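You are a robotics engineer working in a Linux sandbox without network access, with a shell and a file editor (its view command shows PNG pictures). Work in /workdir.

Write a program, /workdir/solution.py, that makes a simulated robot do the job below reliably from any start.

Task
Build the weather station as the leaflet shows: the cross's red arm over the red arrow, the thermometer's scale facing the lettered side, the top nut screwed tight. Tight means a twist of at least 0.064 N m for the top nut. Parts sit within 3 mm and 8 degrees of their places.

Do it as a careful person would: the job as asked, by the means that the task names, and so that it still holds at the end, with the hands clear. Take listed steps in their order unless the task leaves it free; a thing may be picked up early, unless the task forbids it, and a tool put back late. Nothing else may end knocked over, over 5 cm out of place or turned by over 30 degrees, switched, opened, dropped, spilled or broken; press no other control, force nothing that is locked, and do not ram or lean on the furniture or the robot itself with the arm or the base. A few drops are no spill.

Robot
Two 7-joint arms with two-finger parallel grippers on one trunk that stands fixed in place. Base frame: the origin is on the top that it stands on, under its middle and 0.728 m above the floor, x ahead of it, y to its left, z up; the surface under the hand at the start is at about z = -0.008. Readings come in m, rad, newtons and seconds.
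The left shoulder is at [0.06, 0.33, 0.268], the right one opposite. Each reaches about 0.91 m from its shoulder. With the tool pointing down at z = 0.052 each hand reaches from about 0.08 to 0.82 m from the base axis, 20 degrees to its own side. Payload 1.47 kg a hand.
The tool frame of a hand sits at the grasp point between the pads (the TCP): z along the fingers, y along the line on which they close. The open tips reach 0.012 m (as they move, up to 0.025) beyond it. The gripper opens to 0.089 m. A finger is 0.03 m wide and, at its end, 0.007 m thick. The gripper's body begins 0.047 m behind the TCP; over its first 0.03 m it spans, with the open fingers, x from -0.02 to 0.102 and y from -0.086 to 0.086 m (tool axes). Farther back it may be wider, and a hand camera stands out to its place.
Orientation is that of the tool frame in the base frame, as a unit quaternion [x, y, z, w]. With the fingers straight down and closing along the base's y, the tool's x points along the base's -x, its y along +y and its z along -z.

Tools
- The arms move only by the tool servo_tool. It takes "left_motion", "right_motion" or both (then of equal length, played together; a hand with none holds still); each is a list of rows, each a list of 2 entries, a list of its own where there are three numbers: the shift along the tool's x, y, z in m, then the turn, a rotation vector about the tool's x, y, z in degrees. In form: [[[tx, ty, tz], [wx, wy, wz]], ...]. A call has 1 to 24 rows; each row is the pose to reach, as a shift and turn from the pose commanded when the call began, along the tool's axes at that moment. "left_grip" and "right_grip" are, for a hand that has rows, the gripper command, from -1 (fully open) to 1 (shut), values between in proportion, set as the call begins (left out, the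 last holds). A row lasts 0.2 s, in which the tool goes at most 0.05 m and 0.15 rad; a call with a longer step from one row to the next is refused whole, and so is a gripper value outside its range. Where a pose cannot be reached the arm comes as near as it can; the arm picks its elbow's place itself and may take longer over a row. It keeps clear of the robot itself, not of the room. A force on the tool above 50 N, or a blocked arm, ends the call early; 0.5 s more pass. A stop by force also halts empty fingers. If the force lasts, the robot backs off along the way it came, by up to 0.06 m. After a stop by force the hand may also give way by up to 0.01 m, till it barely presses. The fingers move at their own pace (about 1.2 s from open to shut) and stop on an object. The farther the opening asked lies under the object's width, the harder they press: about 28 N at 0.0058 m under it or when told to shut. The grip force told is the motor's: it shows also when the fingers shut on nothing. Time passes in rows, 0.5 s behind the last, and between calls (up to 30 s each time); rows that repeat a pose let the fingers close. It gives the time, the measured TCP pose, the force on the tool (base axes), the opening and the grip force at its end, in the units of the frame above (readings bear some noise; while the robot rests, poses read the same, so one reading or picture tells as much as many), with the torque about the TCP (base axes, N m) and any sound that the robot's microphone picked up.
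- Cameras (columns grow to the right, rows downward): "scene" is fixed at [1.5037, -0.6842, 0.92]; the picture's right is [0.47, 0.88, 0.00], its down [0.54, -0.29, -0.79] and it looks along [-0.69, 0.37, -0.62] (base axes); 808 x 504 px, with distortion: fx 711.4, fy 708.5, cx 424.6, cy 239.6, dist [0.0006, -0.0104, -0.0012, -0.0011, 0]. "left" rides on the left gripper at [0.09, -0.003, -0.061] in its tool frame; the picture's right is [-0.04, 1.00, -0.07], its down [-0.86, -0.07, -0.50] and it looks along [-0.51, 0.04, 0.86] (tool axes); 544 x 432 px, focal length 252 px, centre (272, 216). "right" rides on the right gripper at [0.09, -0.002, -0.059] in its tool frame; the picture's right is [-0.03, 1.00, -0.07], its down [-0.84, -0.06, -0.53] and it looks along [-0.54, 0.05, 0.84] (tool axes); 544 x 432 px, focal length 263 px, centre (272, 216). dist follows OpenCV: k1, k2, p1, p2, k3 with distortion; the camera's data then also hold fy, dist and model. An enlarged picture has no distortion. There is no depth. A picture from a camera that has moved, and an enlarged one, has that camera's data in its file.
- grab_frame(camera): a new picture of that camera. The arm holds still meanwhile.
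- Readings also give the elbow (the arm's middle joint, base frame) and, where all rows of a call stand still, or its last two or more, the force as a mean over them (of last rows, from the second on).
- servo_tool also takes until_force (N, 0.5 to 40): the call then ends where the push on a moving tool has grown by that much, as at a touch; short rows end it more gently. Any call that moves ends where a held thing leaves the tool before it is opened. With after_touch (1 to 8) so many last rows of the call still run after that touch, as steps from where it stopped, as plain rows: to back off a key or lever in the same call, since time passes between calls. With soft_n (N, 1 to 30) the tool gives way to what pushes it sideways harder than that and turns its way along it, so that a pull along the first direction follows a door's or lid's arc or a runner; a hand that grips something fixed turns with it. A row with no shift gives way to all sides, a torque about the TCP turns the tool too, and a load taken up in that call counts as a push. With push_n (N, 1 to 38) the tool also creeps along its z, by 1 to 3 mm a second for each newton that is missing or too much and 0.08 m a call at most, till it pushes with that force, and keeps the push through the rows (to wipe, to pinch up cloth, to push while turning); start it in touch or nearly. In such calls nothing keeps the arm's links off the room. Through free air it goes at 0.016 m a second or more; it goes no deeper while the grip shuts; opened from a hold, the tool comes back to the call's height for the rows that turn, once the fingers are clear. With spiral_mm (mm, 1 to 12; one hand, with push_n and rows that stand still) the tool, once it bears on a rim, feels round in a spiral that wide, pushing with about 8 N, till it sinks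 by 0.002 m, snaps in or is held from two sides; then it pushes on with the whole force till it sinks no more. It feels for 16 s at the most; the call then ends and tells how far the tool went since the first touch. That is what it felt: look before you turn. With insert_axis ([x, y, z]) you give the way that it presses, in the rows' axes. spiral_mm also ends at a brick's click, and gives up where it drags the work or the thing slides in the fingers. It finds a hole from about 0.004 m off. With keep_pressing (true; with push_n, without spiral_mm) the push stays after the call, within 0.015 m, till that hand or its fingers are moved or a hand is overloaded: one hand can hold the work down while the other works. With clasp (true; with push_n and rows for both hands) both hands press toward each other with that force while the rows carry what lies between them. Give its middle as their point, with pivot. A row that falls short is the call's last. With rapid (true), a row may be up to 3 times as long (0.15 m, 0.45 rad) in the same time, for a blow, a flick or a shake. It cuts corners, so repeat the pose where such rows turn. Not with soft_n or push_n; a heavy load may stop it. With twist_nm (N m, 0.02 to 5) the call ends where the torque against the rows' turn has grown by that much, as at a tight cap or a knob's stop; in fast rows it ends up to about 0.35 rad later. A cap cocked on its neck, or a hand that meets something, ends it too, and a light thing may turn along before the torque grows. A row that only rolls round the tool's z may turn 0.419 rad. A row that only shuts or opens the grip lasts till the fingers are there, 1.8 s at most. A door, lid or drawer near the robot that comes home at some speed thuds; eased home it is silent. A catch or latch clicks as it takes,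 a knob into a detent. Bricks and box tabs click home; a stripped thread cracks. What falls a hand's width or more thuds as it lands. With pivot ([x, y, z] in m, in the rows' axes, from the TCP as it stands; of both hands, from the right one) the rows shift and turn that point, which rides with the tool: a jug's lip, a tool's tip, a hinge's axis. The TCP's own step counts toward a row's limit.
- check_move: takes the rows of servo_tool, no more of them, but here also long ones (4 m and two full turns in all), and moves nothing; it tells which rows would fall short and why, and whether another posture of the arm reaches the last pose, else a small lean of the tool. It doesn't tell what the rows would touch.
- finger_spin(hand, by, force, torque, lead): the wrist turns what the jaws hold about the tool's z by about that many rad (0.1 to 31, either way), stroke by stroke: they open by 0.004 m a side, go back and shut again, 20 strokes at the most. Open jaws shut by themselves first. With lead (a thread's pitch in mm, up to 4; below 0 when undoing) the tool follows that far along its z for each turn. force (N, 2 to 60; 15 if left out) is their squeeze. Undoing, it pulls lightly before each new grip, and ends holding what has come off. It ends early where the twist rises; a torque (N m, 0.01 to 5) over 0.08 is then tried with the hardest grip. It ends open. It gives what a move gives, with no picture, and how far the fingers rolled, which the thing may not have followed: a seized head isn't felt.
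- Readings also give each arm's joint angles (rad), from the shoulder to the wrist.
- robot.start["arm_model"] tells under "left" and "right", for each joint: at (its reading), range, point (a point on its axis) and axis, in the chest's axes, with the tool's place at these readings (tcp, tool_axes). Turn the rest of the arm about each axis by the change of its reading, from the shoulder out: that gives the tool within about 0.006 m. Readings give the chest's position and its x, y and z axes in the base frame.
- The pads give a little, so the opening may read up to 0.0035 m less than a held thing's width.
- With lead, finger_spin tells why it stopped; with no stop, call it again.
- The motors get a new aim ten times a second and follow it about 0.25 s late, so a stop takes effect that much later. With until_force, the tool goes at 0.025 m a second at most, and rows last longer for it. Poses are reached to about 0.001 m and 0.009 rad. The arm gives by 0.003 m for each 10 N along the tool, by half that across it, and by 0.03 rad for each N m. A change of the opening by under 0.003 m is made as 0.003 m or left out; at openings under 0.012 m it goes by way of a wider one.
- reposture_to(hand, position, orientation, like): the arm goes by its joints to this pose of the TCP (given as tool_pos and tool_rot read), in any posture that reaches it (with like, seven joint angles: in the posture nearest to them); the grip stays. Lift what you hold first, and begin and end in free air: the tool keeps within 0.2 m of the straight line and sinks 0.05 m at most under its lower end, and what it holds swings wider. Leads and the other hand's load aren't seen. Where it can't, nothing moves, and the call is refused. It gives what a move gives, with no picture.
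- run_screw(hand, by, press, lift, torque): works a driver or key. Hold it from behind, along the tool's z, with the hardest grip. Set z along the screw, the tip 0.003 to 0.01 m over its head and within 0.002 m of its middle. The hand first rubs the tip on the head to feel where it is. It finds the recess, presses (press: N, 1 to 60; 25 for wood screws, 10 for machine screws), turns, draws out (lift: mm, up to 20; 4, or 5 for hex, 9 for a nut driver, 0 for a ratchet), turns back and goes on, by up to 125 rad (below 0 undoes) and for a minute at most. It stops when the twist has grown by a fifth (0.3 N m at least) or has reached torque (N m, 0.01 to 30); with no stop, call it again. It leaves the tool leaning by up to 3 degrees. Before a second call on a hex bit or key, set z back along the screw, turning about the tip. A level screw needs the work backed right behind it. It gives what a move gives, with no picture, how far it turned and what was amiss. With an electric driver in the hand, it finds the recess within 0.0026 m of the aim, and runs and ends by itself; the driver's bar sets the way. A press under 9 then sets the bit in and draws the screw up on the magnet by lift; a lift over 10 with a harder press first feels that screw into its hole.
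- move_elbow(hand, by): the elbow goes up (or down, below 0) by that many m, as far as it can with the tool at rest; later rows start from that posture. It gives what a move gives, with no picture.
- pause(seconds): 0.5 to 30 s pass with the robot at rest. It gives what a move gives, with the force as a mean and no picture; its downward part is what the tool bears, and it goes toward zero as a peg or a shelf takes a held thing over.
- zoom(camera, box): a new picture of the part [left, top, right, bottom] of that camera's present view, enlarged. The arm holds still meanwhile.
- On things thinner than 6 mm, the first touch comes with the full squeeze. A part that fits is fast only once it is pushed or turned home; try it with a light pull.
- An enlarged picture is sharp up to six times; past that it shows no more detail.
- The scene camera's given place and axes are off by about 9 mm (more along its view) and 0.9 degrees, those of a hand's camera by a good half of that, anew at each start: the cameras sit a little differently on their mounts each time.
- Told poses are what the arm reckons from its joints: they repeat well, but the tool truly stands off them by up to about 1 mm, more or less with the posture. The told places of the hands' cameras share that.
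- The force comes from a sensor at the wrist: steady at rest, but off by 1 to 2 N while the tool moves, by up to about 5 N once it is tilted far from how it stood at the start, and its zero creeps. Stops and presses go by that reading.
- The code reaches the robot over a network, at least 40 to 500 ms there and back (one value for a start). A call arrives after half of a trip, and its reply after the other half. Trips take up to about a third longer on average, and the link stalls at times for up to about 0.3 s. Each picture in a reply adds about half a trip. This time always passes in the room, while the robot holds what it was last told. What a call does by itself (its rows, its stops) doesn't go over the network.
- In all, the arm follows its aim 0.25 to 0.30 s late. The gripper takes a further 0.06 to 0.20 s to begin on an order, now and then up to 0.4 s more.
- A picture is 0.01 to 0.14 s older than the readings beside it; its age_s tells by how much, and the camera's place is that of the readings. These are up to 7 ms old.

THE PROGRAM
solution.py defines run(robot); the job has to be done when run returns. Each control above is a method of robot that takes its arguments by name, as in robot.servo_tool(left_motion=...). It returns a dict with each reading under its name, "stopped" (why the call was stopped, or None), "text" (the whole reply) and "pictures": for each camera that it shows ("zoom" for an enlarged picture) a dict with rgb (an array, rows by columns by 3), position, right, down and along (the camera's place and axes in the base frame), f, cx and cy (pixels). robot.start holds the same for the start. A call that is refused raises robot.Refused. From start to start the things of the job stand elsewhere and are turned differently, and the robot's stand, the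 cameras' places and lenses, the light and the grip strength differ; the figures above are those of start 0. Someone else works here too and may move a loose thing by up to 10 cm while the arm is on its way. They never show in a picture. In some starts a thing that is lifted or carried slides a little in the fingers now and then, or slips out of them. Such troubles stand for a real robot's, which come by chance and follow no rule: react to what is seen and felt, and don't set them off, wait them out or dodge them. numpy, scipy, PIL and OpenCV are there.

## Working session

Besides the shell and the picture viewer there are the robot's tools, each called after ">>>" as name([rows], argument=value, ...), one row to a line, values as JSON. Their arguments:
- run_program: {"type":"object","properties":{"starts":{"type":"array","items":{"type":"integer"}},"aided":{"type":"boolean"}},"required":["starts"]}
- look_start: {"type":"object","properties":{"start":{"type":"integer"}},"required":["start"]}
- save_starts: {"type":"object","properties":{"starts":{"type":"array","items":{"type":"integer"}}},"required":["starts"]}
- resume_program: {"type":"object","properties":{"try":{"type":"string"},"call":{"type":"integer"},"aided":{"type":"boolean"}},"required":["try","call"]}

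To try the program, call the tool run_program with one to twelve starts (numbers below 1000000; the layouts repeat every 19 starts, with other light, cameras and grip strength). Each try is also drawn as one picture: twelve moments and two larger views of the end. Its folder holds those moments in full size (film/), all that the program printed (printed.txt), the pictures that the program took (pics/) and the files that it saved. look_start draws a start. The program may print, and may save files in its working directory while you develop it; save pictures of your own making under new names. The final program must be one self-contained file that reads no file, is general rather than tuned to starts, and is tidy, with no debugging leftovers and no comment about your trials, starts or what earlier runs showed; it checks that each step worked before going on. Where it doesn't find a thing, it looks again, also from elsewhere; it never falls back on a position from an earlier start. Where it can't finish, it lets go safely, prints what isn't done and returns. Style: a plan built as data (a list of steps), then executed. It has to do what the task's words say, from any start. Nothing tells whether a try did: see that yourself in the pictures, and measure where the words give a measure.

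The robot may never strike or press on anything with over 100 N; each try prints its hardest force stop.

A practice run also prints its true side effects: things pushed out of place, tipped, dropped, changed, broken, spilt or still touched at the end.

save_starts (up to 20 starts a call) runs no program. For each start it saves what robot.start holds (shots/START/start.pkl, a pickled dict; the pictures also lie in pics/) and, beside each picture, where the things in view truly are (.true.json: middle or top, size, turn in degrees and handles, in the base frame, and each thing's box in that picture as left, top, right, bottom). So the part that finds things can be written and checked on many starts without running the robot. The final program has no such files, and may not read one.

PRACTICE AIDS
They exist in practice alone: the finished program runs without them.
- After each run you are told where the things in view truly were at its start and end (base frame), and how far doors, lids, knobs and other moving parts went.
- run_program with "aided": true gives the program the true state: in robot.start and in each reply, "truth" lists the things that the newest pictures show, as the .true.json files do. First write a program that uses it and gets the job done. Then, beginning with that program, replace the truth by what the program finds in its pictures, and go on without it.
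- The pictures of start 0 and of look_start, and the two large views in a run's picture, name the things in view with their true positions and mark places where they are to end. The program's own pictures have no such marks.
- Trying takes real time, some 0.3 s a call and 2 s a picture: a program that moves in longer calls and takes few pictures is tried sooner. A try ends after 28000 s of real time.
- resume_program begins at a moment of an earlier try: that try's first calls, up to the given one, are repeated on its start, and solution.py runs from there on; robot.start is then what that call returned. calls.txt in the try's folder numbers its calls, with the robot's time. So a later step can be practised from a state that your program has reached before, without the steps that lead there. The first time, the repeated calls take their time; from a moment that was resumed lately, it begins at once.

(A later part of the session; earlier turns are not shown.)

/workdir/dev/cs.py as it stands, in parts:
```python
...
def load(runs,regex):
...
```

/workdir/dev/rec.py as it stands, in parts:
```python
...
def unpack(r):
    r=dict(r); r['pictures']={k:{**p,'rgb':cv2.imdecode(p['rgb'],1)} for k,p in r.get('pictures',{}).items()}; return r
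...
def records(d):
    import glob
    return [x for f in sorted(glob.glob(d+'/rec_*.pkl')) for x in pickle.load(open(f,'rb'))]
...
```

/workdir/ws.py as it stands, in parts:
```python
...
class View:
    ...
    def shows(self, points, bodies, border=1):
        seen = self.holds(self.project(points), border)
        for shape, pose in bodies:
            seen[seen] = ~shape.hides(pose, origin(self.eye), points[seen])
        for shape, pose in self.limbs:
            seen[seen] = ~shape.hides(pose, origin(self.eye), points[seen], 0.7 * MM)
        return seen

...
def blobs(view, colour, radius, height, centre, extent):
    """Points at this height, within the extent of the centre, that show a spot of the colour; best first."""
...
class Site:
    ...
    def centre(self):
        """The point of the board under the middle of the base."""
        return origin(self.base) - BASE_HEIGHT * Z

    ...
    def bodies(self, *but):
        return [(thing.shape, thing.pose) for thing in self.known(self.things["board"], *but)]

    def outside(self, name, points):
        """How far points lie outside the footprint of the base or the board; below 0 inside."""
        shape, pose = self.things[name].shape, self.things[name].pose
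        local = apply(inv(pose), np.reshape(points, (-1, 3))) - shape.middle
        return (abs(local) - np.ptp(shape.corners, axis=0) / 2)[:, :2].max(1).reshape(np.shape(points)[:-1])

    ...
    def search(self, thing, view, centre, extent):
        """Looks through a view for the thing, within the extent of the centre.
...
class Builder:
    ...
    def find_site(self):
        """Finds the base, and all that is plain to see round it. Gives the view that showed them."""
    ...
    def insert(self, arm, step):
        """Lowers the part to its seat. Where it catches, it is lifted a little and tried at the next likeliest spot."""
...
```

>>> run_program(starts=[421,422,423,424,425,426,427,428,429,430,431,432], aided=true)

```text
start 421: the program ran to its end; ended at 1174 s after 468 calls; force stops 0; side effects: none; picture: runs/037_start421/film.png
truly, at the start (base frame, m): mast middle [0.371, -0.204, 0.086], turned 178.0 degrees; direction cross middle [0.312, -0.372, 0.015], turned -133.0 degrees; spacer middle [0.402, -0.161, 0.015], turned 122.0 degrees; wind vane middle [0.549, -0.426, 0.02], turned -34.0 degrees; spacer middle [0.338, 0.25, 0.006], turned 129.0 degrees; wind cup rotor middle [0.685, 0.347, 0.02], turned -18.0 degrees; rain tube middle [0.438, 0.121, 0.044], turned -79.0 degrees; rain funnel middle [0.619, 0.182, 0.022], turned -42.0 degrees; thermometer middle [0.438, 0.185, 0.056], turned -100.0 degrees; top nut middle [0.571, 0.414, 0.006], turned -115.0 degrees; weather station base middle [0.494, -0.022, 0.021], turned 80.0 degrees; grey work board middle [0.513, -0.026, 0.012], turned 80.0 degrees; leaflet middle [0.197, -0.021, 0.13], turned 88.0 degrees
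truly, at the end (base frame, m): mast middle [0.494, -0.022, 0.092], turned 168.0 degrees; direction cross middle [0.494, -0.022, 0.085], turned 79.0 degrees; spacer middle [0.494, -0.022, 0.1], turned 125.0 degrees; wind vane middle [0.494, -0.022, 0.121], turned 18.0 degrees; spacer middle [0.493, -0.022, 0.132], turned 108.0 degrees; wind cup rotor middle [0.501, -0.034, 0.154], turned -57.0 degrees; rain tube middle [0.476, -0.126, 0.054], turned -94.0 degrees; rain funnel middle [0.476, -0.127, 0.097], turned -111.0 degrees; thermometer middle [0.512, 0.081, 0.062], turned 80.0 degrees; top nut middle [0.494, -0.022, 0.166], turned -162.0 degrees; orange t-shirt middle [0.385, 0.597, 0.008], its own corners (two of the hem, then the upper outer ends) [[0.376, 0.71, 0.011], [0.45, 0.696, 0.005], [0.455, 0.615, 0.007], [0.327, 0.636, 0.008]], the middle of its top edge [0.399, 0.707, 0.007], 28% lying open
10 placed; 1 troubles; The weather station is built.

start 422: the program ran to its end; ended at 1019 s after 406 calls; force stops 0; side effects: none; picture: runs/037_start422/film.png
truly, at the start (base frame, m): mast middle [0.536, -0.214, 0.082], turned -38.0 degrees; direction cross middle [0.631, -0.317, 0.011], turned 100.0 degrees; spacer middle [0.541, 0.098, 0.011], turned 59.0 degrees; wind vane middle [0.765, -0.207, 0.016], turned -125.0 degrees; spacer middle [0.267, -0.05, 0.011], turned 165.0 degrees; wind cup rotor middle [0.281, 0.193, 0.017], turned 147.0 degrees; rain tube middle [0.074, 0.238, 0.032], turned -46.0 degrees; rain funnel middle [0.391, 0.147, 0.019], turned -80.0 degrees; thermometer middle [0.226, 0.03, 0.052], turned -38.0 degrees; top nut middle [0.16, 0.174, 0.011], turned 106.0 degrees; weather station base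 middle [0.435, -0.02, 0.017], turned 142.0 degrees; grey work board middle [0.447, -0.004, 0.009], turned 142.0 degrees; leaflet middle [0.246, -0.281, 0.127], turned 134.0 degrees; toy till power switch middle [0.274, -0.661, -0.087], slid to 0.0 (shut 0.0, open 0.016); toy till total key middle [0.363, -0.739, -0.094], slid to -0.0 (shut 0.0, open 0.003); toy till four key middle [0.257, -0.699, -0.094], slid to -0.0 (shut 0.0, open 0.003)
truly, at the end (base frame, m): mast middle [0.434, -0.021, 0.088], turned -40.0 degrees; direction cross middle [0.434, -0.02, 0.081], turned 140.0 degrees; spacer middle [0.434, -0.021, 0.097], turned 46.0 degrees; wind vane middle [0.434, -0.021, 0.118], turned -103.0 degrees; spacer middle [0.434, -0.021, 0.129], turned 153.0 degrees; wind cup rotor middle [0.425, -0.009, 0.151], turned 126.0 degrees; rain tube middle [0.516, -0.086, 0.051], turned -89.0 degrees; rain funnel middle [0.517, -0.086, 0.094], turned -89.0 degrees; thermometer middle [0.352, 0.046, 0.058], turned 141.0 degrees; top nut middle [0.434, -0.021, 0.162], turned 66.0 degrees; leaflet middle [0.246, -0.281, 0.127], turned 134.0 degrees
truly, parts that move: toy till power switch slides from 0 (shut) to 16 (open) mm: 0 at the start, 0 to 0 on the way, 0 at the end; toy till total key slides from 0 (shut) to 3 (open) mm: -0 at the start, -0 to -0 on the way, -0 at the end; toy till four key slides from 0 (shut) to 3 (open) mm: -0 at the start, -0 to -0 on the way, -0 at the end
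10 placed; 1 troubles; The weather station is built.

start 423: the program ran to its end; ended at 1138 s after 427 calls; force stops 0; side effects: none; picture: runs/037_start423/film.png
truly, at the start (base frame, m): mast middle [0.371, -0.174, 0.079], turned 75.0 degrees; direction cross middle [0.313, -0.274, 0.008], turned -176.0 degrees; spacer middle [0.553, -0.207, 0.008], turned -16.0 degrees; wind vane middle [0.549, -0.294, 0.013], turned -102.0 degrees; spacer middle [0.645, 0.214, 0.008], turned 179.0 degrees; wind cup rotor middle [0.505, 0.276, 0.013], turned -146.0 degrees; rain tube middle [0.379, 0.197, 0.037], turned 44.0 degrees; rain funnel middle [0.395, 0.349, 0.015], turned 145.0 degrees; thermometer middle [0.425, 0.217, 0.049], turned -98.0 degrees; top nut middle [0.59, 0.159, 0.008], turned -124.0 degrees; leaflet middle [0.192, 0.115, 0.123], turned 81.0 degrees; weather station base middle [0.488, 0.012, 0.014], turned 82.0 degrees; grey work board middle [0.508, 0.009, 0.005], turned 82.0 degrees
truly, at the end (base frame, m): mast middle [0.488, 0.012, 0.085], turned 78.0 degrees; direction cross middle [0.488, 0.012, 0.078], turned 79.0 degrees; spacer middle [0.487, 0.012, 0.125], turned 2.0 degrees; wind vane middle [0.488, 0.012, 0.114], turned -73.0 degrees; spacer middle [0.488, 0.012, 0.093], turned 152.0 degrees; wind cup rotor middle [0.473, 0.011, 0.147], turned -176.0 degrees; rain tube middle [0.473, -0.093, 0.047], turned -8.0 degrees; rain funnel middle [0.473, -0.093, 0.09], turned 94.0 degrees; thermometer middle [0.503, 0.116, 0.055], turned 82.0 degrees; top nut middle [0.488, 0.012, 0.159], turned -147.0 degrees
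10 placed; 0 troubles; The weather station is built.

start 424: the program ran to its end; ended at 859 s after 340 calls; force stops 0; side effects: none; picture: runs/037_start424/film.png
truly, at the start (base frame, m): mast middle [0.346, -0.197, 0.086], turned 173.0 degrees; direction cross middle [0.363, -0.377, 0.015], turned 141.0 degrees; spacer middle [0.602, -0.18, 0.015], turned -40.0 degrees; wind vane middle [0.495, -0.41, 0.02], turned 168.0 degrees; spacer middle [0.475, 0.175, 0.015], turned 22.0 degrees; wind cup rotor middle [0.621, 0.134, 0.021], turned -50.0 degrees; rain tube middle [0.446, 0.299, 0.044], turned -52.0 degrees; rain funnel middle [0.587, 0.416, 0.013], turned 172.0 degrees; thermometer middle [0.443, 0.186, 0.056], turned -104.0 degrees; top nut middle [0.686, 0.222, 0.015], turned -160.0 degrees; weather station base middle [0.482, -0.026, 0.021], turned 76.0 degrees; leaflet middle [0.181, 0.038, 0.13], turned 73.0 degrees; grey work board middle [0.502, -0.03, 0.012], turned 76.0 degrees
truly, at the end (base frame, m): mast middle [0.482, -0.025, 0.092], turned 163.0 degrees; direction cross middle [0.482, -0.025, 0.085], turned 76.0 degrees; spacer middle [0.482, -0.025, 0.101], turned -53.0 degrees; wind vane middle [0.482, -0.026, 0.121], turned -150.0 degrees; spacer middle [0.483, -0.025, 0.132], turned 5.0 degrees; wind cup rotor middle [0.486, -0.039, 0.154], turned -75.0 degrees; rain tube middle [0.457, -0.127, 0.054], turned 91.0 degrees; rain funnel middle [0.457, -0.127, 0.097], turned 107.0 degrees; thermometer middle [0.509, 0.076, 0.062], turned 76.0 degrees; top nut middle [0.482, -0.025, 0.166], turned 164.0 degrees; orange t-shirt middle [0.423, 0.6, 0.008], its own corners (two of the hem, then the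 upper outer ends) [[0.423, 0.713, 0.011], [0.496, 0.693, 0.005], [0.494, 0.613, 0.007], [0.368, 0.644, 0.008]], the middle of its top edge [0.446, 0.709, 0.007], 28% lying open
10 placed; 1 troubles; The weather station is built.

start 425: the program ran to its end; ended at 1017 s after 327 calls; force stops 0; side effects: none; picture: runs/037_start425/film.png
truly, at the start (base frame, m): mast middle [0.389, -0.18, 0.087], turned 170.0 degrees; direction cross middle [0.449, -0.312, 0.016], turned 111.0 degrees; spacer middle [0.566, 0.011, 0.016], turned 162.0 degrees; wind vane middle [0.594, -0.37, 0.021], turned 178.0 degrees; spacer middle [0.367, 0.315, 0.007], turned 33.0 degrees; wind cup rotor middle [0.605, 0.378, 0.022], turned 117.0 degrees; rain tube middle [0.393, 0.126, 0.045], turned -154.0 degrees; rain funnel middle [0.452, 0.396, 0.023], turned 176.0 degrees; thermometer middle [0.429, 0.213, 0.057], turned -96.0 degrees; top nut middle [0.314, 0.304, 0.007], turned -32.0 degrees; weather station base middle [0.499, 0.01, 0.022], turned 84.0 degrees; grey work board middle [0.518, 0.008, 0.013], turned 84.0 degrees; leaflet middle [0.216, -0.012, 0.131], turned 85.0 degrees
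truly, at the end (base frame, m): mast middle [0.499, 0.01, 0.093], turned 172.0 degrees; direction cross middle [0.498, 0.01, 0.086], turned 82.0 degrees; spacer middle [0.499, 0.01, 0.134], turned 149.0 degrees; wind vane middle [0.498, 0.01, 0.123], turned -144.0 degrees; spacer middle [0.499, 0.01, 0.102], turned -9.0 degrees; wind cup rotor middle [0.501, 0.024, 0.155], turned 81.0 degrees; rain tube middle [0.488, -0.095, 0.055], turned 175.0 degrees; rain funnel middle [0.489, -0.095, 0.098], turned 124.0 degrees; thermometer middle [0.51, 0.114, 0.063], turned 84.0 degrees; top nut middle [0.499, 0.01, 0.167], turned -68.0 degrees; orange t-shirt middle [0.348, 0.62, 0.01], its own corners (two of the hem, then the upper outer ends) [[0.331, 0.732, 0.012], [0.406, 0.723, 0.006], [0.417, 0.643, 0.008], [0.288, 0.655, 0.01]], the middle of its top edge [0.354, 0.731, 0.008], 28% lying open
10 placed; 2 troubles; The weather station is built.

start 426: the program ran to its end; ended at 1771 s after 669 calls; force stops 0; side effects: none; picture: runs/037_start426/film.png
truly, at the start (base frame, m): mast middle [0.417, -0.195, 0.087], turned 77.0 degrees; direction cross middle [0.421, -0.365, 0.016], turned -61.0 degrees; spacer middle [0.653, -0.07, 0.016], turned -72.0 degrees; wind vane middle [0.624, -0.401, 0.021], turned -48.0 degrees; spacer middle [0.415, 0.092, 0.016], turned -132.0 degrees; wind cup rotor middle [0.577, 0.409, 0.017], turned -82.0 degrees; rain tube middle [0.637, 0.074, 0.046], turned -58.0 degrees; rain funnel middle [0.355, 0.312, 0.015], turned -78.0 degrees; thermometer middle [0.454, 0.199, 0.057], turned -95.0 degrees; top nut middle [0.492, 0.269, 0.016], turned -47.0 degrees; leaflet middle [0.259, 0.019, 0.132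], turned 84.0 degrees; weather station base middle [0.525, -0.004, 0.022], turned 85.0 degrees; grey work board middle [0.545, -0.006, 0.014], turned 85.0 degrees
truly, at the end (base frame, m): mast middle [0.526, -0.004, 0.093], turned 84.0 degrees; direction cross middle [0.525, -0.004, 0.086], turned 85.0 degrees; spacer middle [0.526, -0.003, 0.134], turned -60.0 degrees; wind vane middle [0.526, -0.003, 0.123], turned -6.0 degrees; spacer middle [0.525, -0.003, 0.102], turned -118.0 degrees; wind cup rotor middle [0.517, -0.014, 0.156], turned -127.0 degrees; rain tube middle [0.515, -0.109, 0.056], turned 169.0 degrees; rain funnel middle [0.515, -0.109, 0.099], turned -39.0 degrees; thermometer middle [0.535, 0.1, 0.063], turned 85.0 degrees; top nut middle [0.526, -0.004, 0.167], turned -78.0 degrees; orange t-shirt middle [0.369, 0.605, 0.01], its own corners (two of the hem, then the upper outer ends) [[0.351, 0.717, 0.013], [0.426, 0.708, 0.007], [0.437, 0.628, 0.008], [0.308, 0.64, 0.01]], the middle of its top edge [0.374, 0.716, 0.008], 28% lying open
10 placed; 7 troubles; The weather station is built.

start 427: the program ran to its end; ended at 947 s after 327 calls; force stops 0; side effects: none; picture: runs/037_start427/film.png
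truly, at the start (base frame, m): mast middle [0.416, -0.548, 0.079], turned 7.0 degrees; direction cross middle [0.448, -0.675, 0.007], turned -149.0 degrees; spacer middle [0.618, -0.438, 0.007], turned -24.0 degrees; wind vane middle [0.651, -0.74, 0.012], turned -143.0 degrees; spacer middle [0.551, 0.095, -0.002], turned -109.0 degrees; wind cup rotor middle [0.667, 0.01, 0.013], turned -10.0 degrees; rain tube middle [0.6, -0.201, 0.037], turned -56.0 degrees; rain funnel middle [0.571, -0.065, 0.015], turned -12.0 degrees; thermometer middle [0.42, -0.153, 0.048], turned -91.0 degrees; top nut middle [0.303, -0.079, -0.002], turned 12.0 degrees; leaflet middle [0.25, -0.326, 0.123], turned 89.0 degrees; weather station base middle [0.508, -0.349, 0.013], turned 89.0 degrees; grey work board middle [0.528, -0.349, 0.005], turned 89.0 degrees; orange t-shirt middle [0.301, 0.245, 0.001], its own corners (two of the hem, then the upper outer ends) [[0.274, 0.355, 0.004], [0.349, 0.353, -0.002], [0.367, 0.274, 0.0], [0.238, 0.274, 0.001]], the middle of its top edge [0.297, 0.356, 0.0], 28% lying open
truly, at the end (base frame, m): mast middle [0.508, -0.349, 0.085], turned 86.0 degrees; direction cross middle [0.508, -0.348, 0.077], turned 85.0 degrees; spacer middle [0.508, -0.349, 0.093], turned -13.0 degrees; wind vane middle [0.508, -0.349, 0.114], turned -95.0 degrees; spacer middle [0.508, -0.348, 0.125], turned -163.0 degrees; wind cup rotor middle [0.517, -0.359, 0.147], turned -52.0 degrees; rain tube middle [0.508, -0.454, 0.047], turned -118.0 degrees; rain funnel middle [0.508, -0.455, 0.09], turned -63.0 degrees; thermometer middle [0.509, -0.243, 0.054], turned 89.0 degrees; top nut middle [0.508, -0.349, 0.159], turned 9.0 degrees; leaflet middle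 [0.252, -0.325, 0.123], turned 89.0 degrees
10 placed; 0 troubles; The weather station is built.

start 428: the program ran to its end; ended at 1331 s after 536 calls; force stops 0; side effects: none; picture: runs/037_start428/film.png
truly, at the start (base frame, m): mast middle [0.52, -0.53, 0.079], turned 105.0 degrees; direction cross middle [0.6, -0.686, 0.008], turned 12.0 degrees; spacer middle [0.721, -0.247, 0.008], turned 0.0 degrees; wind vane middle [0.766, -0.589, 0.013], turned 123.0 degrees; spacer middle [0.689, -0.056, 0.008], turned 52.0 degrees; wind cup rotor middle [0.591, 0.102, 0.014], turned 104.0 degrees; rain tube middle [0.41, 0.002, 0.037], turned -71.0 degrees; rain funnel middle [0.449, 0.122, 0.006], turned 47.0 degrees; thermometer middle [0.452, -0.14, 0.049], turned -80.0 degrees; top nut middle [0.418, -0.166, 0.008], turned 128.0 degrees; leaflet middle [0.291, -0.387, 0.124], turned 108.0 degrees; orange t-shirt middle [0.263, 0.229, 0.002], its own corners (two of the hem, then the upper outer ends) [[0.217, 0.332, 0.004], [0.291, 0.344, -0.001], [0.323, 0.27, 0.0], [0.195, 0.247, 0.002]], the middle of its top edge [0.239, 0.338, 0.0], 28% lying open; weather station base middle [0.574, -0.317, 0.014], turned 100.0 degrees; grey work board middle [0.594, -0.314, 0.005], turned 100.0 degrees
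truly, at the end (base frame, m): mast middle [0.574, -0.317, 0.085], turned 98.0 degrees; direction cross middle [0.574, -0.317, 0.078], turned 100.0 degrees; spacer middle [0.574, -0.317, 0.094], turned -7.0 degrees; wind vane middle [0.574, -0.317, 0.115], turned 99.0 degrees; spacer middle [0.574, -0.317, 0.126], turned 26.0 degrees; wind cup rotor middle [0.58, -0.304, 0.148], turned 66.0 degrees; rain tube middle [0.593, -0.421, 0.047], turned -78.0 degrees; rain funnel middle [0.593, -0.421, 0.09], turned -19.0 degrees; thermometer middle [0.556, -0.214, 0.055], turned 100.0 degrees; top nut middle [0.574, -0.317, 0.159], turned -111.0 degrees; leaflet middle [0.291, -0.387, 0.124], turned 108.0 degrees
truly, parts that move: toy crane jib turns from 0 (shut) to 90 (open) degrees: 0 at the start, 0 to 0 on the way, 0 at the end; toy crane crank turns from 0 (shut) to 720 (open) degrees: -0 at the start, -0 to -0 on the way, -0 at the end; toy crane skip slides from 0 (shut) to 150 (open) mm: -0 at the start, -0 to -0 on the way, -0 at the end
10 placed; 2 troubles; The weather station is built.

start 429: the program ran to its end; ended at 2119 s after 728 calls; force stops 0; side effects: none; picture: runs/037_start429/film.png
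truly, at the start (base frame, m): mast middle [0.289, -0.059, 0.079], turned -125.0 degrees; direction cross middle [0.221, -0.188, 0.008], turned 102.0 degrees; spacer middle [0.467, -0.22, 0.008], turned -46.0 degrees; wind vane middle [0.377, -0.286, 0.013], turned -106.0 degrees; spacer middle [0.538, 0.356, -0.001], turned -62.0 degrees; wind cup rotor middle [0.646, 0.017, 0.013], turned 145.0 degrees; rain tube middle [0.776, 0.237, 0.037], turned -73.0 degrees; rain funnel middle [0.652, 0.487, 0.006], turned -57.0 degrees; thermometer middle [0.554, 0.234, 0.049], turned -132.0 degrees; top nut middle [0.5, 0.212, 0.008], turned 18.0 degrees; leaflet middle [0.248, 0.239, 0.123], turned 65.0 degrees; weather station base middle [0.49, 0.029, 0.014], turned 48.0 degrees; grey work board middle [0.504, 0.015, 0.005], turned 48.0 degrees
truly, at the end (base frame, m): mast middle [0.49, 0.028, 0.085], turned -135.0 degrees; direction cross middle [0.49, 0.028, 0.078], turned 47.0 degrees; spacer middle [0.489, 0.028, 0.093], turned -32.0 degrees; wind vane middle [0.489, 0.028, 0.114], turned -73.0 degrees; spacer middle [0.49, 0.028, 0.125], turned -105.0 degrees; wind cup rotor middle [0.48, 0.038, 0.147], turned 136.0 degrees; rain tube middle [0.419, -0.05, 0.047], turned -101.0 degrees; rain funnel middle [0.419, -0.051, 0.09], turned -128.0 degrees; thermometer middle [0.56, 0.106, 0.055], turned 48.0 degrees; top nut middle [0.49, 0.028, 0.159], turned 22.0 degrees; toy crane jib middle [0.017, 0.535, 0.135], turned to 0.0 degrees (shut 0.0, open 90.0); leaflet middle [0.248, 0.239, 0.123], turned 65.0 degrees; toy crane crank middle [-0.018, 0.555, 0.169], turned to -0.0 degrees (shut 0.0, open 720.0)
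truly, parts that move: toy crane jib turns from 0 (shut) to 90 (open) degrees: 0 at the start, 0 to 0 on the way, 0 at the end; toy crane crank turns from 0 (shut) to 720 (open) degrees: -0 at the start, -0 to -0 on the way, -0 at the end
10 placed; 8 troubles; The weather station is built.

start 430: the program ran to its end; ended at 899 s after 369 calls; force stops 0; side effects: none; picture: runs/037_start430/film.png
truly, at the start (base frame, m): mast middle [0.451, -0.605, 0.079], turned -88.0 degrees; direction cross middle [0.419, -0.7, 0.008], turned 102.0 degrees; spacer middle [0.619, -0.476, 0.008], turned 13.0 degrees; wind vane middle [0.705, -0.724, 0.013], turned 73.0 degrees; spacer middle [0.408, -0.142, 0.008], turned 109.0 degrees; wind cup rotor middle [0.602, -0.057, 0.014], turned -168.0 degrees; rain tube middle [0.471, 0.047, 0.028], turned -3.0 degrees; rain funnel middle [0.678, -0.182, 0.015], turned -126.0 degrees; thermometer middle [0.436, -0.211, 0.049], turned -88.0 degrees; top nut middle [0.498, -0.118, 0.008], turned -83.0 degrees; weather station base middle [0.533, -0.402, 0.014], turned 92.0 degrees; leaflet middle [0.24, -0.31, 0.123], turned 85.0 degrees; grey work board middle [0.553, -0.401, 0.005], turned 92.0 degrees; orange t-shirt middle [0.299, 0.181, 0.002], its own corners (two of the hem, then the upper outer ends) [[0.267, 0.29, 0.004], [0.342, 0.291, -0.002], [0.364, 0.213, 0.0], [0.234, 0.208, 0.002]], the middle of its top edge [0.29, 0.292, 0.0], 28% lying open
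truly, at the end (base frame, m): mast middle [0.533, -0.402, 0.085], turned -92.0 degrees; direction cross middle [0.533, -0.402, 0.078], turned 91.0 degrees; spacer middle [0.533, -0.402, 0.126], turned 15.0 degrees; wind vane middle [0.534, -0.401, 0.115], turned 32.0 degrees; spacer middle [0.533, -0.401, 0.094], turned 70.0 degrees; wind cup rotor middle [0.521, -0.395, 0.148], turned 151.0 degrees; rain tube middle [0.538, -0.506, 0.047], turned -117.0 degrees; rain funnel middle [0.538, -0.507, 0.09], turned -168.0 degrees; thermometer middle [0.53, -0.297, 0.055], turned 92.0 degrees; top nut middle [0.533, -0.402, 0.159], turned -120.0 degrees; leaflet middle [0.24, -0.31, 0.123], turned 85.0 degrees
10 placed; 1 troubles; The weather station is built.

start 431: the program ran to its end; ended at 897 s after 370 calls; force stops 0; side effects: none; picture: runs/037_start431/film.png
truly, at the start (base frame, m): mast middle [0.432, -0.215, 0.086], turned -87.0 degrees; direction cross middle [0.545, -0.352, 0.015], turned -87.0 degrees; spacer middle [0.661, -0.169, 0.015], turned 125.0 degrees; wind vane middle [0.694, -0.254, 0.02], turned -10.0 degrees; spacer middle [0.375, 0.348, 0.015], turned 120.0 degrees; wind cup rotor middle [0.532, 0.413, 0.016], turned -63.0 degrees; rain tube middle [0.384, 0.289, 0.045], turned -173.0 degrees; rain funnel middle [0.638, 0.213, 0.023], turned 104.0 degrees; thermometer middle [0.411, 0.179, 0.056], turned -87.0 degrees; top nut middle [0.538, 0.224, 0.015], turned -28.0 degrees; leaflet middle [0.202, -0.001, 0.131], turned 104.0 degrees; weather station base middle [0.511, -0.011, 0.021], turned 93.0 degrees; grey work board middle [0.531, -0.01, 0.013], turned 93.0 degrees
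truly, at the end (base frame, m): mast middle [0.511, -0.011, 0.092], turned -88.0 degrees; direction cross middle [0.512, -0.011, 0.085], turned 93.0 degrees; spacer middle [0.511, -0.011, 0.101], turned 141.0 degrees; wind vane middle [0.512, -0.011, 0.122], turned 24.0 degrees; spacer middle [0.511, -0.011, 0.133], turned 85.0 degrees; wind cup rotor middle [0.504, -0.023, 0.155], turned -120.0 degrees; rain tube middle [0.518, -0.115, 0.055], turned 148.0 degrees; rain funnel middle [0.518, -0.115, 0.098], turned 77.0 degrees; thermometer middle [0.506, 0.094, 0.062], turned 93.0 degrees; top nut middle [0.511, -0.011, 0.166], turned -56.0 degrees; orange t-shirt middle [0.267, 0.568, 0.009], its own corners (two of the hem, then the upper outer ends) [[0.234, 0.676, 0.012], [0.309, 0.679, 0.006], [0.332, 0.602, 0.007], [0.202, 0.594, 0.009]], the middle of its top edge [0.257, 0.679, 0.007], 28% lying open
10 placed; 0 troubles; The weather station is built.

start 432: the program ran to its end; ended at 774 s after 306 calls; force stops 0; side effects: none; picture: runs/037_start432/film.png
truly, at the start (base frame, m): mast middle [0.482, -0.519, 0.08], turned -167.0 degrees; direction cross middle [0.512, -0.652, 0.009], turned 90.0 degrees; spacer middle [0.64, -0.408, 0.009], turned -32.0 degrees; wind vane middle [0.753, -0.598, 0.014], turned -118.0 degrees; spacer middle [0.562, 0.013, 0.009], turned 37.0 degrees; wind cup rotor middle [0.402, 0.004, 0.015], turned 89.0 degrees; rain tube middle [0.665, -0.173, 0.039], turned 111.0 degrees; rain funnel middle [0.582, 0.089, 0.017], turned 54.0 degrees; thermometer middle [0.445, -0.126, 0.05], turned -85.0 degrees; top nut middle [0.518, -0.113, 0.009], turned -39.0 degrees; leaflet middle [0.278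, -0.393, 0.125], turned 98.0 degrees; weather station base middle [0.553, -0.312, 0.015], turned 95.0 degrees; grey work board middle [0.573, -0.31, 0.007], turned 95.0 degrees; orange t-shirt middle [0.285, 0.257, 0.003], its own corners (two of the hem, then the upper outer ends) [[0.247, 0.364, 0.006], [0.322, 0.37, 0.0], [0.348, 0.293, 0.001], [0.219, 0.28, 0.003]], the middle of its top edge [0.27, 0.367, 0.001], 28% lying open
truly, at the end (base frame, m): mast middle [0.553, -0.311, 0.086], turned -175.0 degrees; direction cross middle [0.553, -0.311, 0.079], turned 95.0 degrees; spacer middle [0.553, -0.311, 0.127], turned -26.0 degrees; wind vane middle [0.553, -0.311, 0.116], turned -124.0 degrees; spacer middle [0.553, -0.311, 0.095], turned -4.0 degrees; wind cup rotor middle [0.563, -0.301, 0.149], turned 49.0 degrees; rain tube middle [0.562, -0.417, 0.049], turned 11.0 degrees; rain funnel middle [0.562, -0.417, 0.092], turned 15.0 degrees; thermometer middle [0.543, -0.207, 0.056], turned 95.0 degrees; top nut middle [0.553, -0.311, 0.16], turned -71.0 degrees; leaflet middle [0.278, -0.393, 0.125], turned 98.0 degrees
10 placed; 0 troubles; The weather station is built.
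```

```bash
cd /workdir; cp -r src src_bak_0108; for r in 426 429 425 428; do echo "## $r"; grep -B1 "^Trouble" runs/037_start$r/out.txt | grep -v '^--' | cut -c1-135; done
python - <<'E'
import sys; sys.path.insert(0,'/workdir/dev')
import rec,numpy as np
R=rec.records('/workdir/runs/037_start427'); last=None
for i,(n,k,r) in enumerate(R):
    for t in (r.get('truth',[]) if isinstance(r,dict) else []):
        if t['name']=='leaflet':
            c=tuple(np.round(t['centre'],4))
            if last is None or np.linalg.norm(np.subtract(c,last))>4e-4: print(i,'(seen before at',last and li,')',c); last=c
            li=i
E
```

```text
## 426
[  76 t184 c40]    servo_tool {} the held thing left the tool [0.4527, -0.2073, 0.1649] [0.0, -0.6, 0.2] ['heard: thud']
Trouble: the right arm did not get through: stopped in row 20 (right hand): the held thing left the tool; the commanded pose is now the
[ 117 t309 c92]    servo_tool {} the held thing left the tool [0.4554, -0.145, 0.1736] [0.0, -0.2, 0.0] []
Trouble: the right arm did not get through: stopped in row 11 (right hand): the held thing left the tool; the commanded pose is now the
[ 276 t762 c252]    servo_tool {} the held thing left the tool [0.501, -0.2999, 0.3214] [0.0, -0.6, 0.4] ['heard: thud']
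Trouble: the right arm did not get through: stopped in row 12 (right hand): the held thing left the tool; the commanded pose is now the
[ 310 t840 c276]    servo_tool {} the held thing left the tool [0.4572, -0.0691, 0.2305] [-0.1, -0.3, 0.3] []
Trouble: the right arm did not get through: stopped in row 11 (right hand): the held thing left the tool; the commanded pose is now the
[ 344 t926 c312] load cross 0.56 (1.3 1.0 -8.4) (-0.0 19.8 -0.0) ERR(2.2 -1.6 6.9) yaw-0 tilt20/1 w 0.026 25.9
Trouble: the cross has moved in the fingers
[ 348 t941 c313] letgo cross l30 t10 ERR(-1.8 -1.7 23.9) yaw-0 tilt30/0
Trouble: the cross has to be taken anew
[ 560 t1562 c378]    servo_tool {} the held thing left the tool [0.6354, 0.0726, 0.2538] [-0.1, -0.1, -1.0] []
Trouble: the left arm did not get through: stopped in row 5 (left hand): the held thing left the tool; the commanded pose is now the me
## 429
[ 203 t529 c87] track upper spacer 0.70 (-0.1 -2.3 0.1) (-11.5 -4.5 -0.2) ERR(129.4 18.5 -86.0) yaw-0 tilt24/0
Trouble: the upper spacer has to be taken another way
[ 213 t550 c91] track upper spacer 0.47 (1.1 -1.6 0.1) (0.0 -0.0 0.0) ERR(137.2 15.4 -87.3) yaw-0 tilt0/0
Trouble: the upper spacer was not where it had been
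[ 317 t843 c166] track upper spacer 0.46 (-3.3 -2.3 0.0) (0.0 -0.1 0.0) ERR(134.3 13.4 -87.3) yaw-0 tilt0/0
Trouble: the upper spacer was not where it had been
[ 400 t1083 c220] track upper spacer 0.48 (-2.8 0.1 -4.1) (0.8 -6.5 0.3) ERR(132.7 15.4 -91.5) yaw0 tilt7/0
Trouble: the upper spacer was not where it had been
[ 489 t1348 c323] drag upper spacer right (621.4 41.9 -3.5) None
Trouble: no arm can get at the upper spacer
[ 493 t1387 c357] drag upper spacer right (620.2 41.0 -9.5) None
Trouble: no arm can get at the upper spacer
[ 501 t1433 c363] track upper spacer 0.62 (2.0 3.2 -0.1) (-0.1 0.1 -0.0) ERR(131.7 21.9 -86.7) yaw-0 tilt0/0
Trouble: the upper spacer was not where it had been
[ 607 t1695 c399] track nut 0.73 (0.6 -0.8 0.0) (0.1 -0.1 16.3) ERR(-0.5 -0.9 -0.7) yaw-0 tilt0/0
Trouble: the nut has to be taken another way
## 425
[  72 t211 c44] track cross 0.18 (2.5 5.1 -0.2) (-0.1 -0.1 -11.1) ERR(47.0 -36.6 0.2) yaw-7 tilt0/0
Trouble: the cross was not where it had been
[ 169 t491 c75] track upper spacer 0.95 (0.1 -0.1 0.1) (-0.0 0.1 0.0) ERR(-1.0 -0.4 -2.2) yaw-0 tilt0/0
Trouble: there is no clear way for the left arm
## 428
[ 207 t449 c53]    servo_tool {} the held thing left the tool [0.6086, -0.0119, 0.2132] [0.0, -0.3, 0.5] ['heard: thud']
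Trouble: the right arm did not get through: stopped in row 9 (right hand): the held thing left the tool; the commanded pose is now the 
[ 325 t847 c84]    servo_tool {} the held thing left the tool [0.4355, -0.0836, 0.3943] [-0.1, -1.4, 1.6] ['heard: thud']
Trouble: the right arm did not get through: stopped in row 13 (right hand): the held thing left the tool; the commanded pose is now the
0 (seen before at None ) (np.float64(0.25), np.float64(-0.326), np.float64(0.123))
126 (seen before at 117 ) (np.float64(0.252), np.float64(-0.325), np.float64(0.123))
```

```bash
cd /workdir && grep -E "(search|identify) (upper|lower) spacer" runs/037_start429/out.txt | sed 's/ERR.*//; s/ spacer//' | cut -c1-150 | head -34; awk -F'[][ ]+' '$2>=112 && $2<=128' runs/037_start427/out.txt | cut -c1-150
```

```text
[  13 t13 c11] search lower scene ['0.96 (474.9 -233.8 -14.7) l0', '0.75 (626.8 38.3 -14.7) l0', '0.73 (445.0 -64.4 22.3) l90']
[  13 t13 c16] search upper scene ['0.77 (666.8 -44.0 -14.7) l0', '0.76 (514.0 215.7 -14.7) l0', '0.75 (626.8 38.3 -14.7) l0']
[  33 t91 c35] search upper scene ['0.81 (504.1 230.6 7.6) l90', '0.77 (661.0 -34.6 -1.3) l0', '0.76 (622.4 48.5 -1.4) l0']
[  42 t130 c42] identify upper 0.51 (510.0 225.2 7.6) (-3.9 -2.1 -2.3) l102 
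[  50 t159 c48] identify upper 0.59 (661.0 -34.6 6.7) (-2.8 -2.0 -5.1) l94 
[  57 t182 c55] identify upper 0.75 (622.4 48.5 6.6) (-3.4 -1.1 0.9) l29 
[  68 t195 c61] search upper scene ['0.80 (504.1 230.6 7.6) l90', '0.77 (621.9 48.4 -1.4) l0', '0.72 (903.2 150.3 -1.4) l90']
[  76 t229 c67] identify upper 0.49 (418.8 -36.7 35.6) (-10.3 -19.4 -2.9) l90 
[ 221 t568 c98] identify upper 0.67 (625.1 45.0 6.6) (-1.5 -1.6 -1.6) l25 
[ 232 t581 c103] search upper scene ['0.80 (504.0 230.6 7.6) l90', '0.76 (566.3 30.5 -1.4) l0', '0.75 (623.1 48.3 -1.4) l0']
[ 239 t608 c109] identify upper 0.64 (566.3 30.5 6.6) (-9.2 -6.3 -1.2) l76 
[ 245 t630 c115] identify upper 0.61 (509.9 225.1 7.6) (-3.2 -4.4 -1.1) l101 
[ 251 t644 c120] search upper left ['0.74 (557.3 23.3 -1.4) l0', '0.73 (496.2 34.4 26.7) l0', '0.70 (558.9 153.5 7.7) l90']
[ 262 t678 c126] identify upper 0.53 (496.2 34.4 34.7) (9.2 4.0 -1.3) l7 
[ 268 t700 c132] identify upper 0.60 (564.4 159.3 7.7) (29.2 -25.0 13.5) l97 
[ 273 t708 c136] search upper left ['0.76 (603.8 111.4 7.7) l90', '0.72 (553.6 156.7 7.5) l90', '0.70 (406.8 -35.2 35.7) l90']
[ 279 t725 c142] identify upper 0.64 (609.3 117.2 7.7) (2.5 -1.9 -2.9) l78 
[ 286 t742 c147] search upper right ['0.62 (545.4 20.7 -1.1) l0', '0.60 (311.8 -44.6 7.9) l90', '0.59 (420.7 -61.0 26.9) l0']
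[ 295 t774 c153] identify upper 0.61 (545.2 21.3 6.6) (12.5 2.2 5.4) l82 
[ 304 t805 c160] identify upper 0.38 (420.5 -60.8 35.2) (-9.9 2.7 0.3) l96 
[ 327 t864 c172] identify upper 0.75 (626.6 43.7 6.7) (-7.0 2.3 -0.9) l33 
[ 337 t876 c176] search upper scene ['0.81 (504.2 230.7 7.6) l90', '0.76 (624.8 49.2 -1.4) l0', '0.75 (660.3 -34.6 -1.4) l0']
[ 345 t909 c182] identify upper 0.57 (510.0 225.2 7.6) (-2.3 -5.9 -4.2) l76 
[ 355 t941 c188] identify upper 0.63 (660.3 -35.7 6.9) (-2.1 -1.9 -8.0) l41 
[ 363 t962 c194] search upper left ['0.74 (557.8 24.2 -1.4) l0', '0.74 (570.4 164.7 7.6) l90', '0.73 (506.0 32.4 35.6) l90']
[ 371 t990 c200] identify upper 0.59 (557.8 24.2 6.6) (-1.0 -2.9 2.1) l96 
[ 378 t1014 c205] identify upper 0.62 (564.5 159.3 7.6) (29.3 -25.6 13.2) l86 
[ 390 t1052 c212] identify upper 0.55 (503.9 40.1 35.6) (-4.2 5.3 -2.0) l73 
[ 417 t1131 c230] identify upper 0.70 (625.3 43.4 7.3) (-2.5 1.3 -3.7) l19 
[ 428 t1144 c236] search upper scene ['0.80 (503.8 230.3 8.3) l90', '0.74 (661.0 -34.1 -0.7) l0', '0.74 (622.2 48.2 -0.7) l0']
[ 436 t1179 c242] identify upper 0.55 (509.7 225.0 8.3) (-4.7 -3.9 -2.1) l69 
[ 446 t1210 c248] identify upper 0.57 (661.0 -34.1 7.3) (-3.1 -2.6 -4.7) l94 
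[ 452 t1224 c253] search upper left ['0.75 (558.7 23.7 -0.7) l0', '0.72 (558.7 153.4 8.3) l90', '0.71 (500.9 47.0 36.3) l90']
[ 459 t1248 c259] identify upper 0.59 (558.7 23.7 7.3) (-1.7 -0.5 1.3) l82 
[ 112 t300 c42] seated lower spacer 0.96 (-0.6 -0.7 -0.0) (-0.0 -0.1 -0.0) ERR(-0.6 -0.0 0.4) yaw-0 tilt0/0
[ 112 t300 c42] === step vane
[ 112 t300 c43] plan vane ('right', 0, [-35.5, 0.71, 0.03, 56.67, 8.4, -5.49], 0.042, 't10 c13')
[ 116 t307 c43] swivel right [ 0.087 -0.127] [ 0.735 -0.759] (0.0 0.1 0.1)
[ 119 t314 c43] track vane 0.94 (1.4 -0.3 0.1) (-0.1 0.0 0.4) ERR(-0.2 0.2 0.1) yaw-0 tilt0/0
[ 121 t319 c43] track vane 0.93 (0.2 -0.3 -0.0) (-0.1 0.0 -0.8) ERR(-0.1 -0.0 0.1) yaw-1 tilt0/0
[ 127 t333 c44] base 0.98 (0.0 0.0 0.0) (-0.0 -0.0 -0.0) ERR(-0.5 0.5 0.1) yaw0 tilt0/0
```

```bash
cd /workdir && grep -E "(search|identify) (upper|lower) spacer" runs/037_start429/out.txt | sed 's/ERR.*//; s/ spacer//' | cut -c1-150 | tail -7; cat dev/vz.py | head -20; python - <<'E'
import cv2,numpy as np,sys; sys.path.insert(0,'/workdir/dev')
import rec
R=rec.records('/workdir/runs/037_start429')
s=rec.unpack(R[0][2])['pictures']['scene']['rgb']
z=[rec.unpack(r[2])['pictures']['zoom']['rgb'] for r in R[50:58] if r[0]=='zoom']
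im=np.hstack([s,np.vstack([cv2.resize(a,(317,252)) for a in z[-2:]])]); cv2.imwrite('/workdir/dev/v.png',im[...,::-1])
E
```

```text
[ 486 t1332 c282] identify upper 0.62 (608.9 117.9 8.3) (5.2 -6.0 -3.0) l74 
[ 510 t1462 c368] identify upper 0.74 (618.7 46.6 7.4) (0.0 0.7 0.4) l36 
[ 521 t1474 c371] search upper scene ['0.80 (503.8 230.4 8.3) l90', '0.77 (551.5 17.2 8.3) l90', '0.74 (622.9 48.5 -0.7) l0']
[ 529 t1502 c376] identify upper 0.64 (557.8 22.1 8.3) (-1.1 -0.5 -0.1) l94 
[ 538 t1536 c383] identify upper 0.50 (509.7 225.0 8.3) (-3.8 -2.5 -3.7) l104 
[ 544 t1550 c385] search upper left ['0.97 (537.2 356.1 -9.9) l0', '0.70 (624.7 117.3 8.3) l90', '0.64 (440.5 -57.2 36.3) l90']
[ 552 t1578 c391] identify upper 0.97 (537.2 356.1 -1.9) (-0.1 -0.7 0.7) l0 
import sys; sys.path.insert(0,'/workdir/dev')
import rec,cv2,numpy as np
R=rec.records('/workdir/runs/'+sys.argv[1]); ims=[]
for n in map(int,sys.argv[2:]):
    while R[n][0]!='zoom': n-=1
    ims.append(cv2.resize(rec.unpack(R[n][2])['pictures']['zoom']['rgb'],(400,320)))
cv2.imwrite('/workdir/dev/v.png',np.hstack(ims)[...,::-1])
```

View /workdir/dev/v.png

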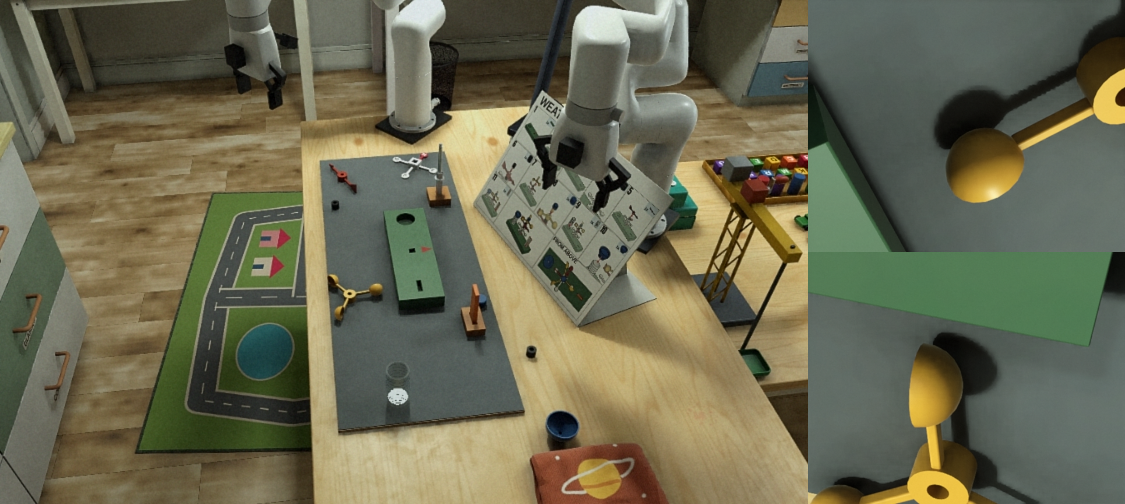

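```bash
cd /workdir && cat > dev/sp.py <<'E'
import cs,rec,glob,sys,re,pickle,types,time; from ws import *; import ws
for d in sorted(g for p in('02[05]_*','03[247]_*','029*') for g in glob.glob('/workdir/runs/'+p))[int(sys.argv[1])::2]:
    R=pickle.load(open(d+'/rec_000.pkl','rb')); Zs=[r for r in R if r[0]=='zoom'][:9]; it=iter(Zs)
    T=[np.array(t['centre']) for t in R[0][2].get('truth',[]) if t['name']=='spacer']
    TB=[np.array(t['centre']) for r in R if isinstance(r[2],dict) for t in r[2].get('truth',[]) if t['name']=='weather station base']
    if not T: continue
    rb=types.SimpleNamespace(start=rec.unpack(R[0][2]),zoom=lambda **k:rec.unpack(next(it)[2]),Refused=KeyError); b=Builder(rb)
    b.link.readings.update(rec.unpack(Zs[0][2])); t0=time.time(); v=b.find_site(); t1=time.time()-t0
    off=b.things['base'].middle-TB[0]; S=[b.things[n] for n in('lower spacer','upper spacer')]
    res=['-' if s.pose is None else 'ok' if min(norm(s.middle-off-t) for t in T)<.02 else 'WRONG' for s in S]
    for s in S: s.pose=None
    spots=blobs(v,'black',.009,b.site.centre[2]+.008,b.site.centre,.65); o=b.site.outside('board',spots); spots=spots[v.shows(spots,b.site.bodies())&(o<.08)]
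    rk=[int(np.argmin(norm(spots-off-t,axis=1))) if norm(spots-off-t,axis=1).min()<.025 else None for t in T]
    print(d[14:],res,'ranks',rk,'of',len(spots),round(t1)) if res!=['ok','ok'] or max(r or 0 for r in rk)>3 else 0
E
export OMP_NUM_THREADS=1 OPENBLAS_NUM_THREADS=1; (dev/py sp.py 0 >/tmp/a.txt 2>&1 & dev/py sp.py 1 > /tmp/b.txt 2>&1; wait); cat /tmp/a.txt /tmp/b.txt; grep -h "identify .* spacer" runs/0[23]*/out.txt | python -c "
import sys,re,numpy as np
G=[];B=[]
for l in sys.stdin:
    m=re.search(r'spacer ([\d.]+).*ERR\((.*?)\)',l)
    if m: (G if np.linalg.norm(np.array(m[2].split(),float))<8 else B).append(float(m[1]))
print('true',sorted(G)); print('false',sorted(B)[-20:])"
```

```text
020_start106 ['ok', '-'] ranks [0, 13] of 41 18
020_start110 ['ok', 'ok'] ranks [7, 0] of 53 14
032_start409 ['ok', '-'] ranks [0, 3] of 51 12
034_start420 ['ok', '-'] ranks [5, 0] of 49 12
037_start430 ['ok', 'ok'] ranks [6, 0] of 41 9
020_start97 ['ok', 'ok'] ranks [4, 0] of 38 12
025_start201 ['ok', 'ok'] ranks [1, 10] of 39 19
029_start402 ['ok', 'ok'] ranks [0, 4] of 52 14
032_start106 ['ok', '-'] ranks [0, 13] of 42 17
032_start406 ['ok', 'ok'] ranks [4, 2] of 53 15
037_start421 ['ok', 'ok'] ranks [4, 5] of 56 19
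037_start425 ['ok', 'ok'] ranks [6, 2] of 56 10
037_start429 ['ok', '-'] ranks [1, 15] of 46 10
037_start431 ['ok', '-'] ranks [0, 2] of 53 9
true [0.8, 0.81, 0.85, 0.89, 0.91, 0.92, 0.92, 0.92, 0.92, 0.92, 0.92, 0.93, 0.93, 0.93, 0.93, 0.93, 0.94, 0.94, 0.95, 0.95, 0.95, 0.95, 0.95, 0.96, 0.96, 0.97, 0.97]
false [0.64, 0.65, 0.65, 0.65, 0.65, 0.66, 0.67, 0.67, 0.68, 0.68, 0.69, 0.69, 0.69, 0.7, 0.7, 0.7, 0.73, 0.74, 0.75, 0.75]
```

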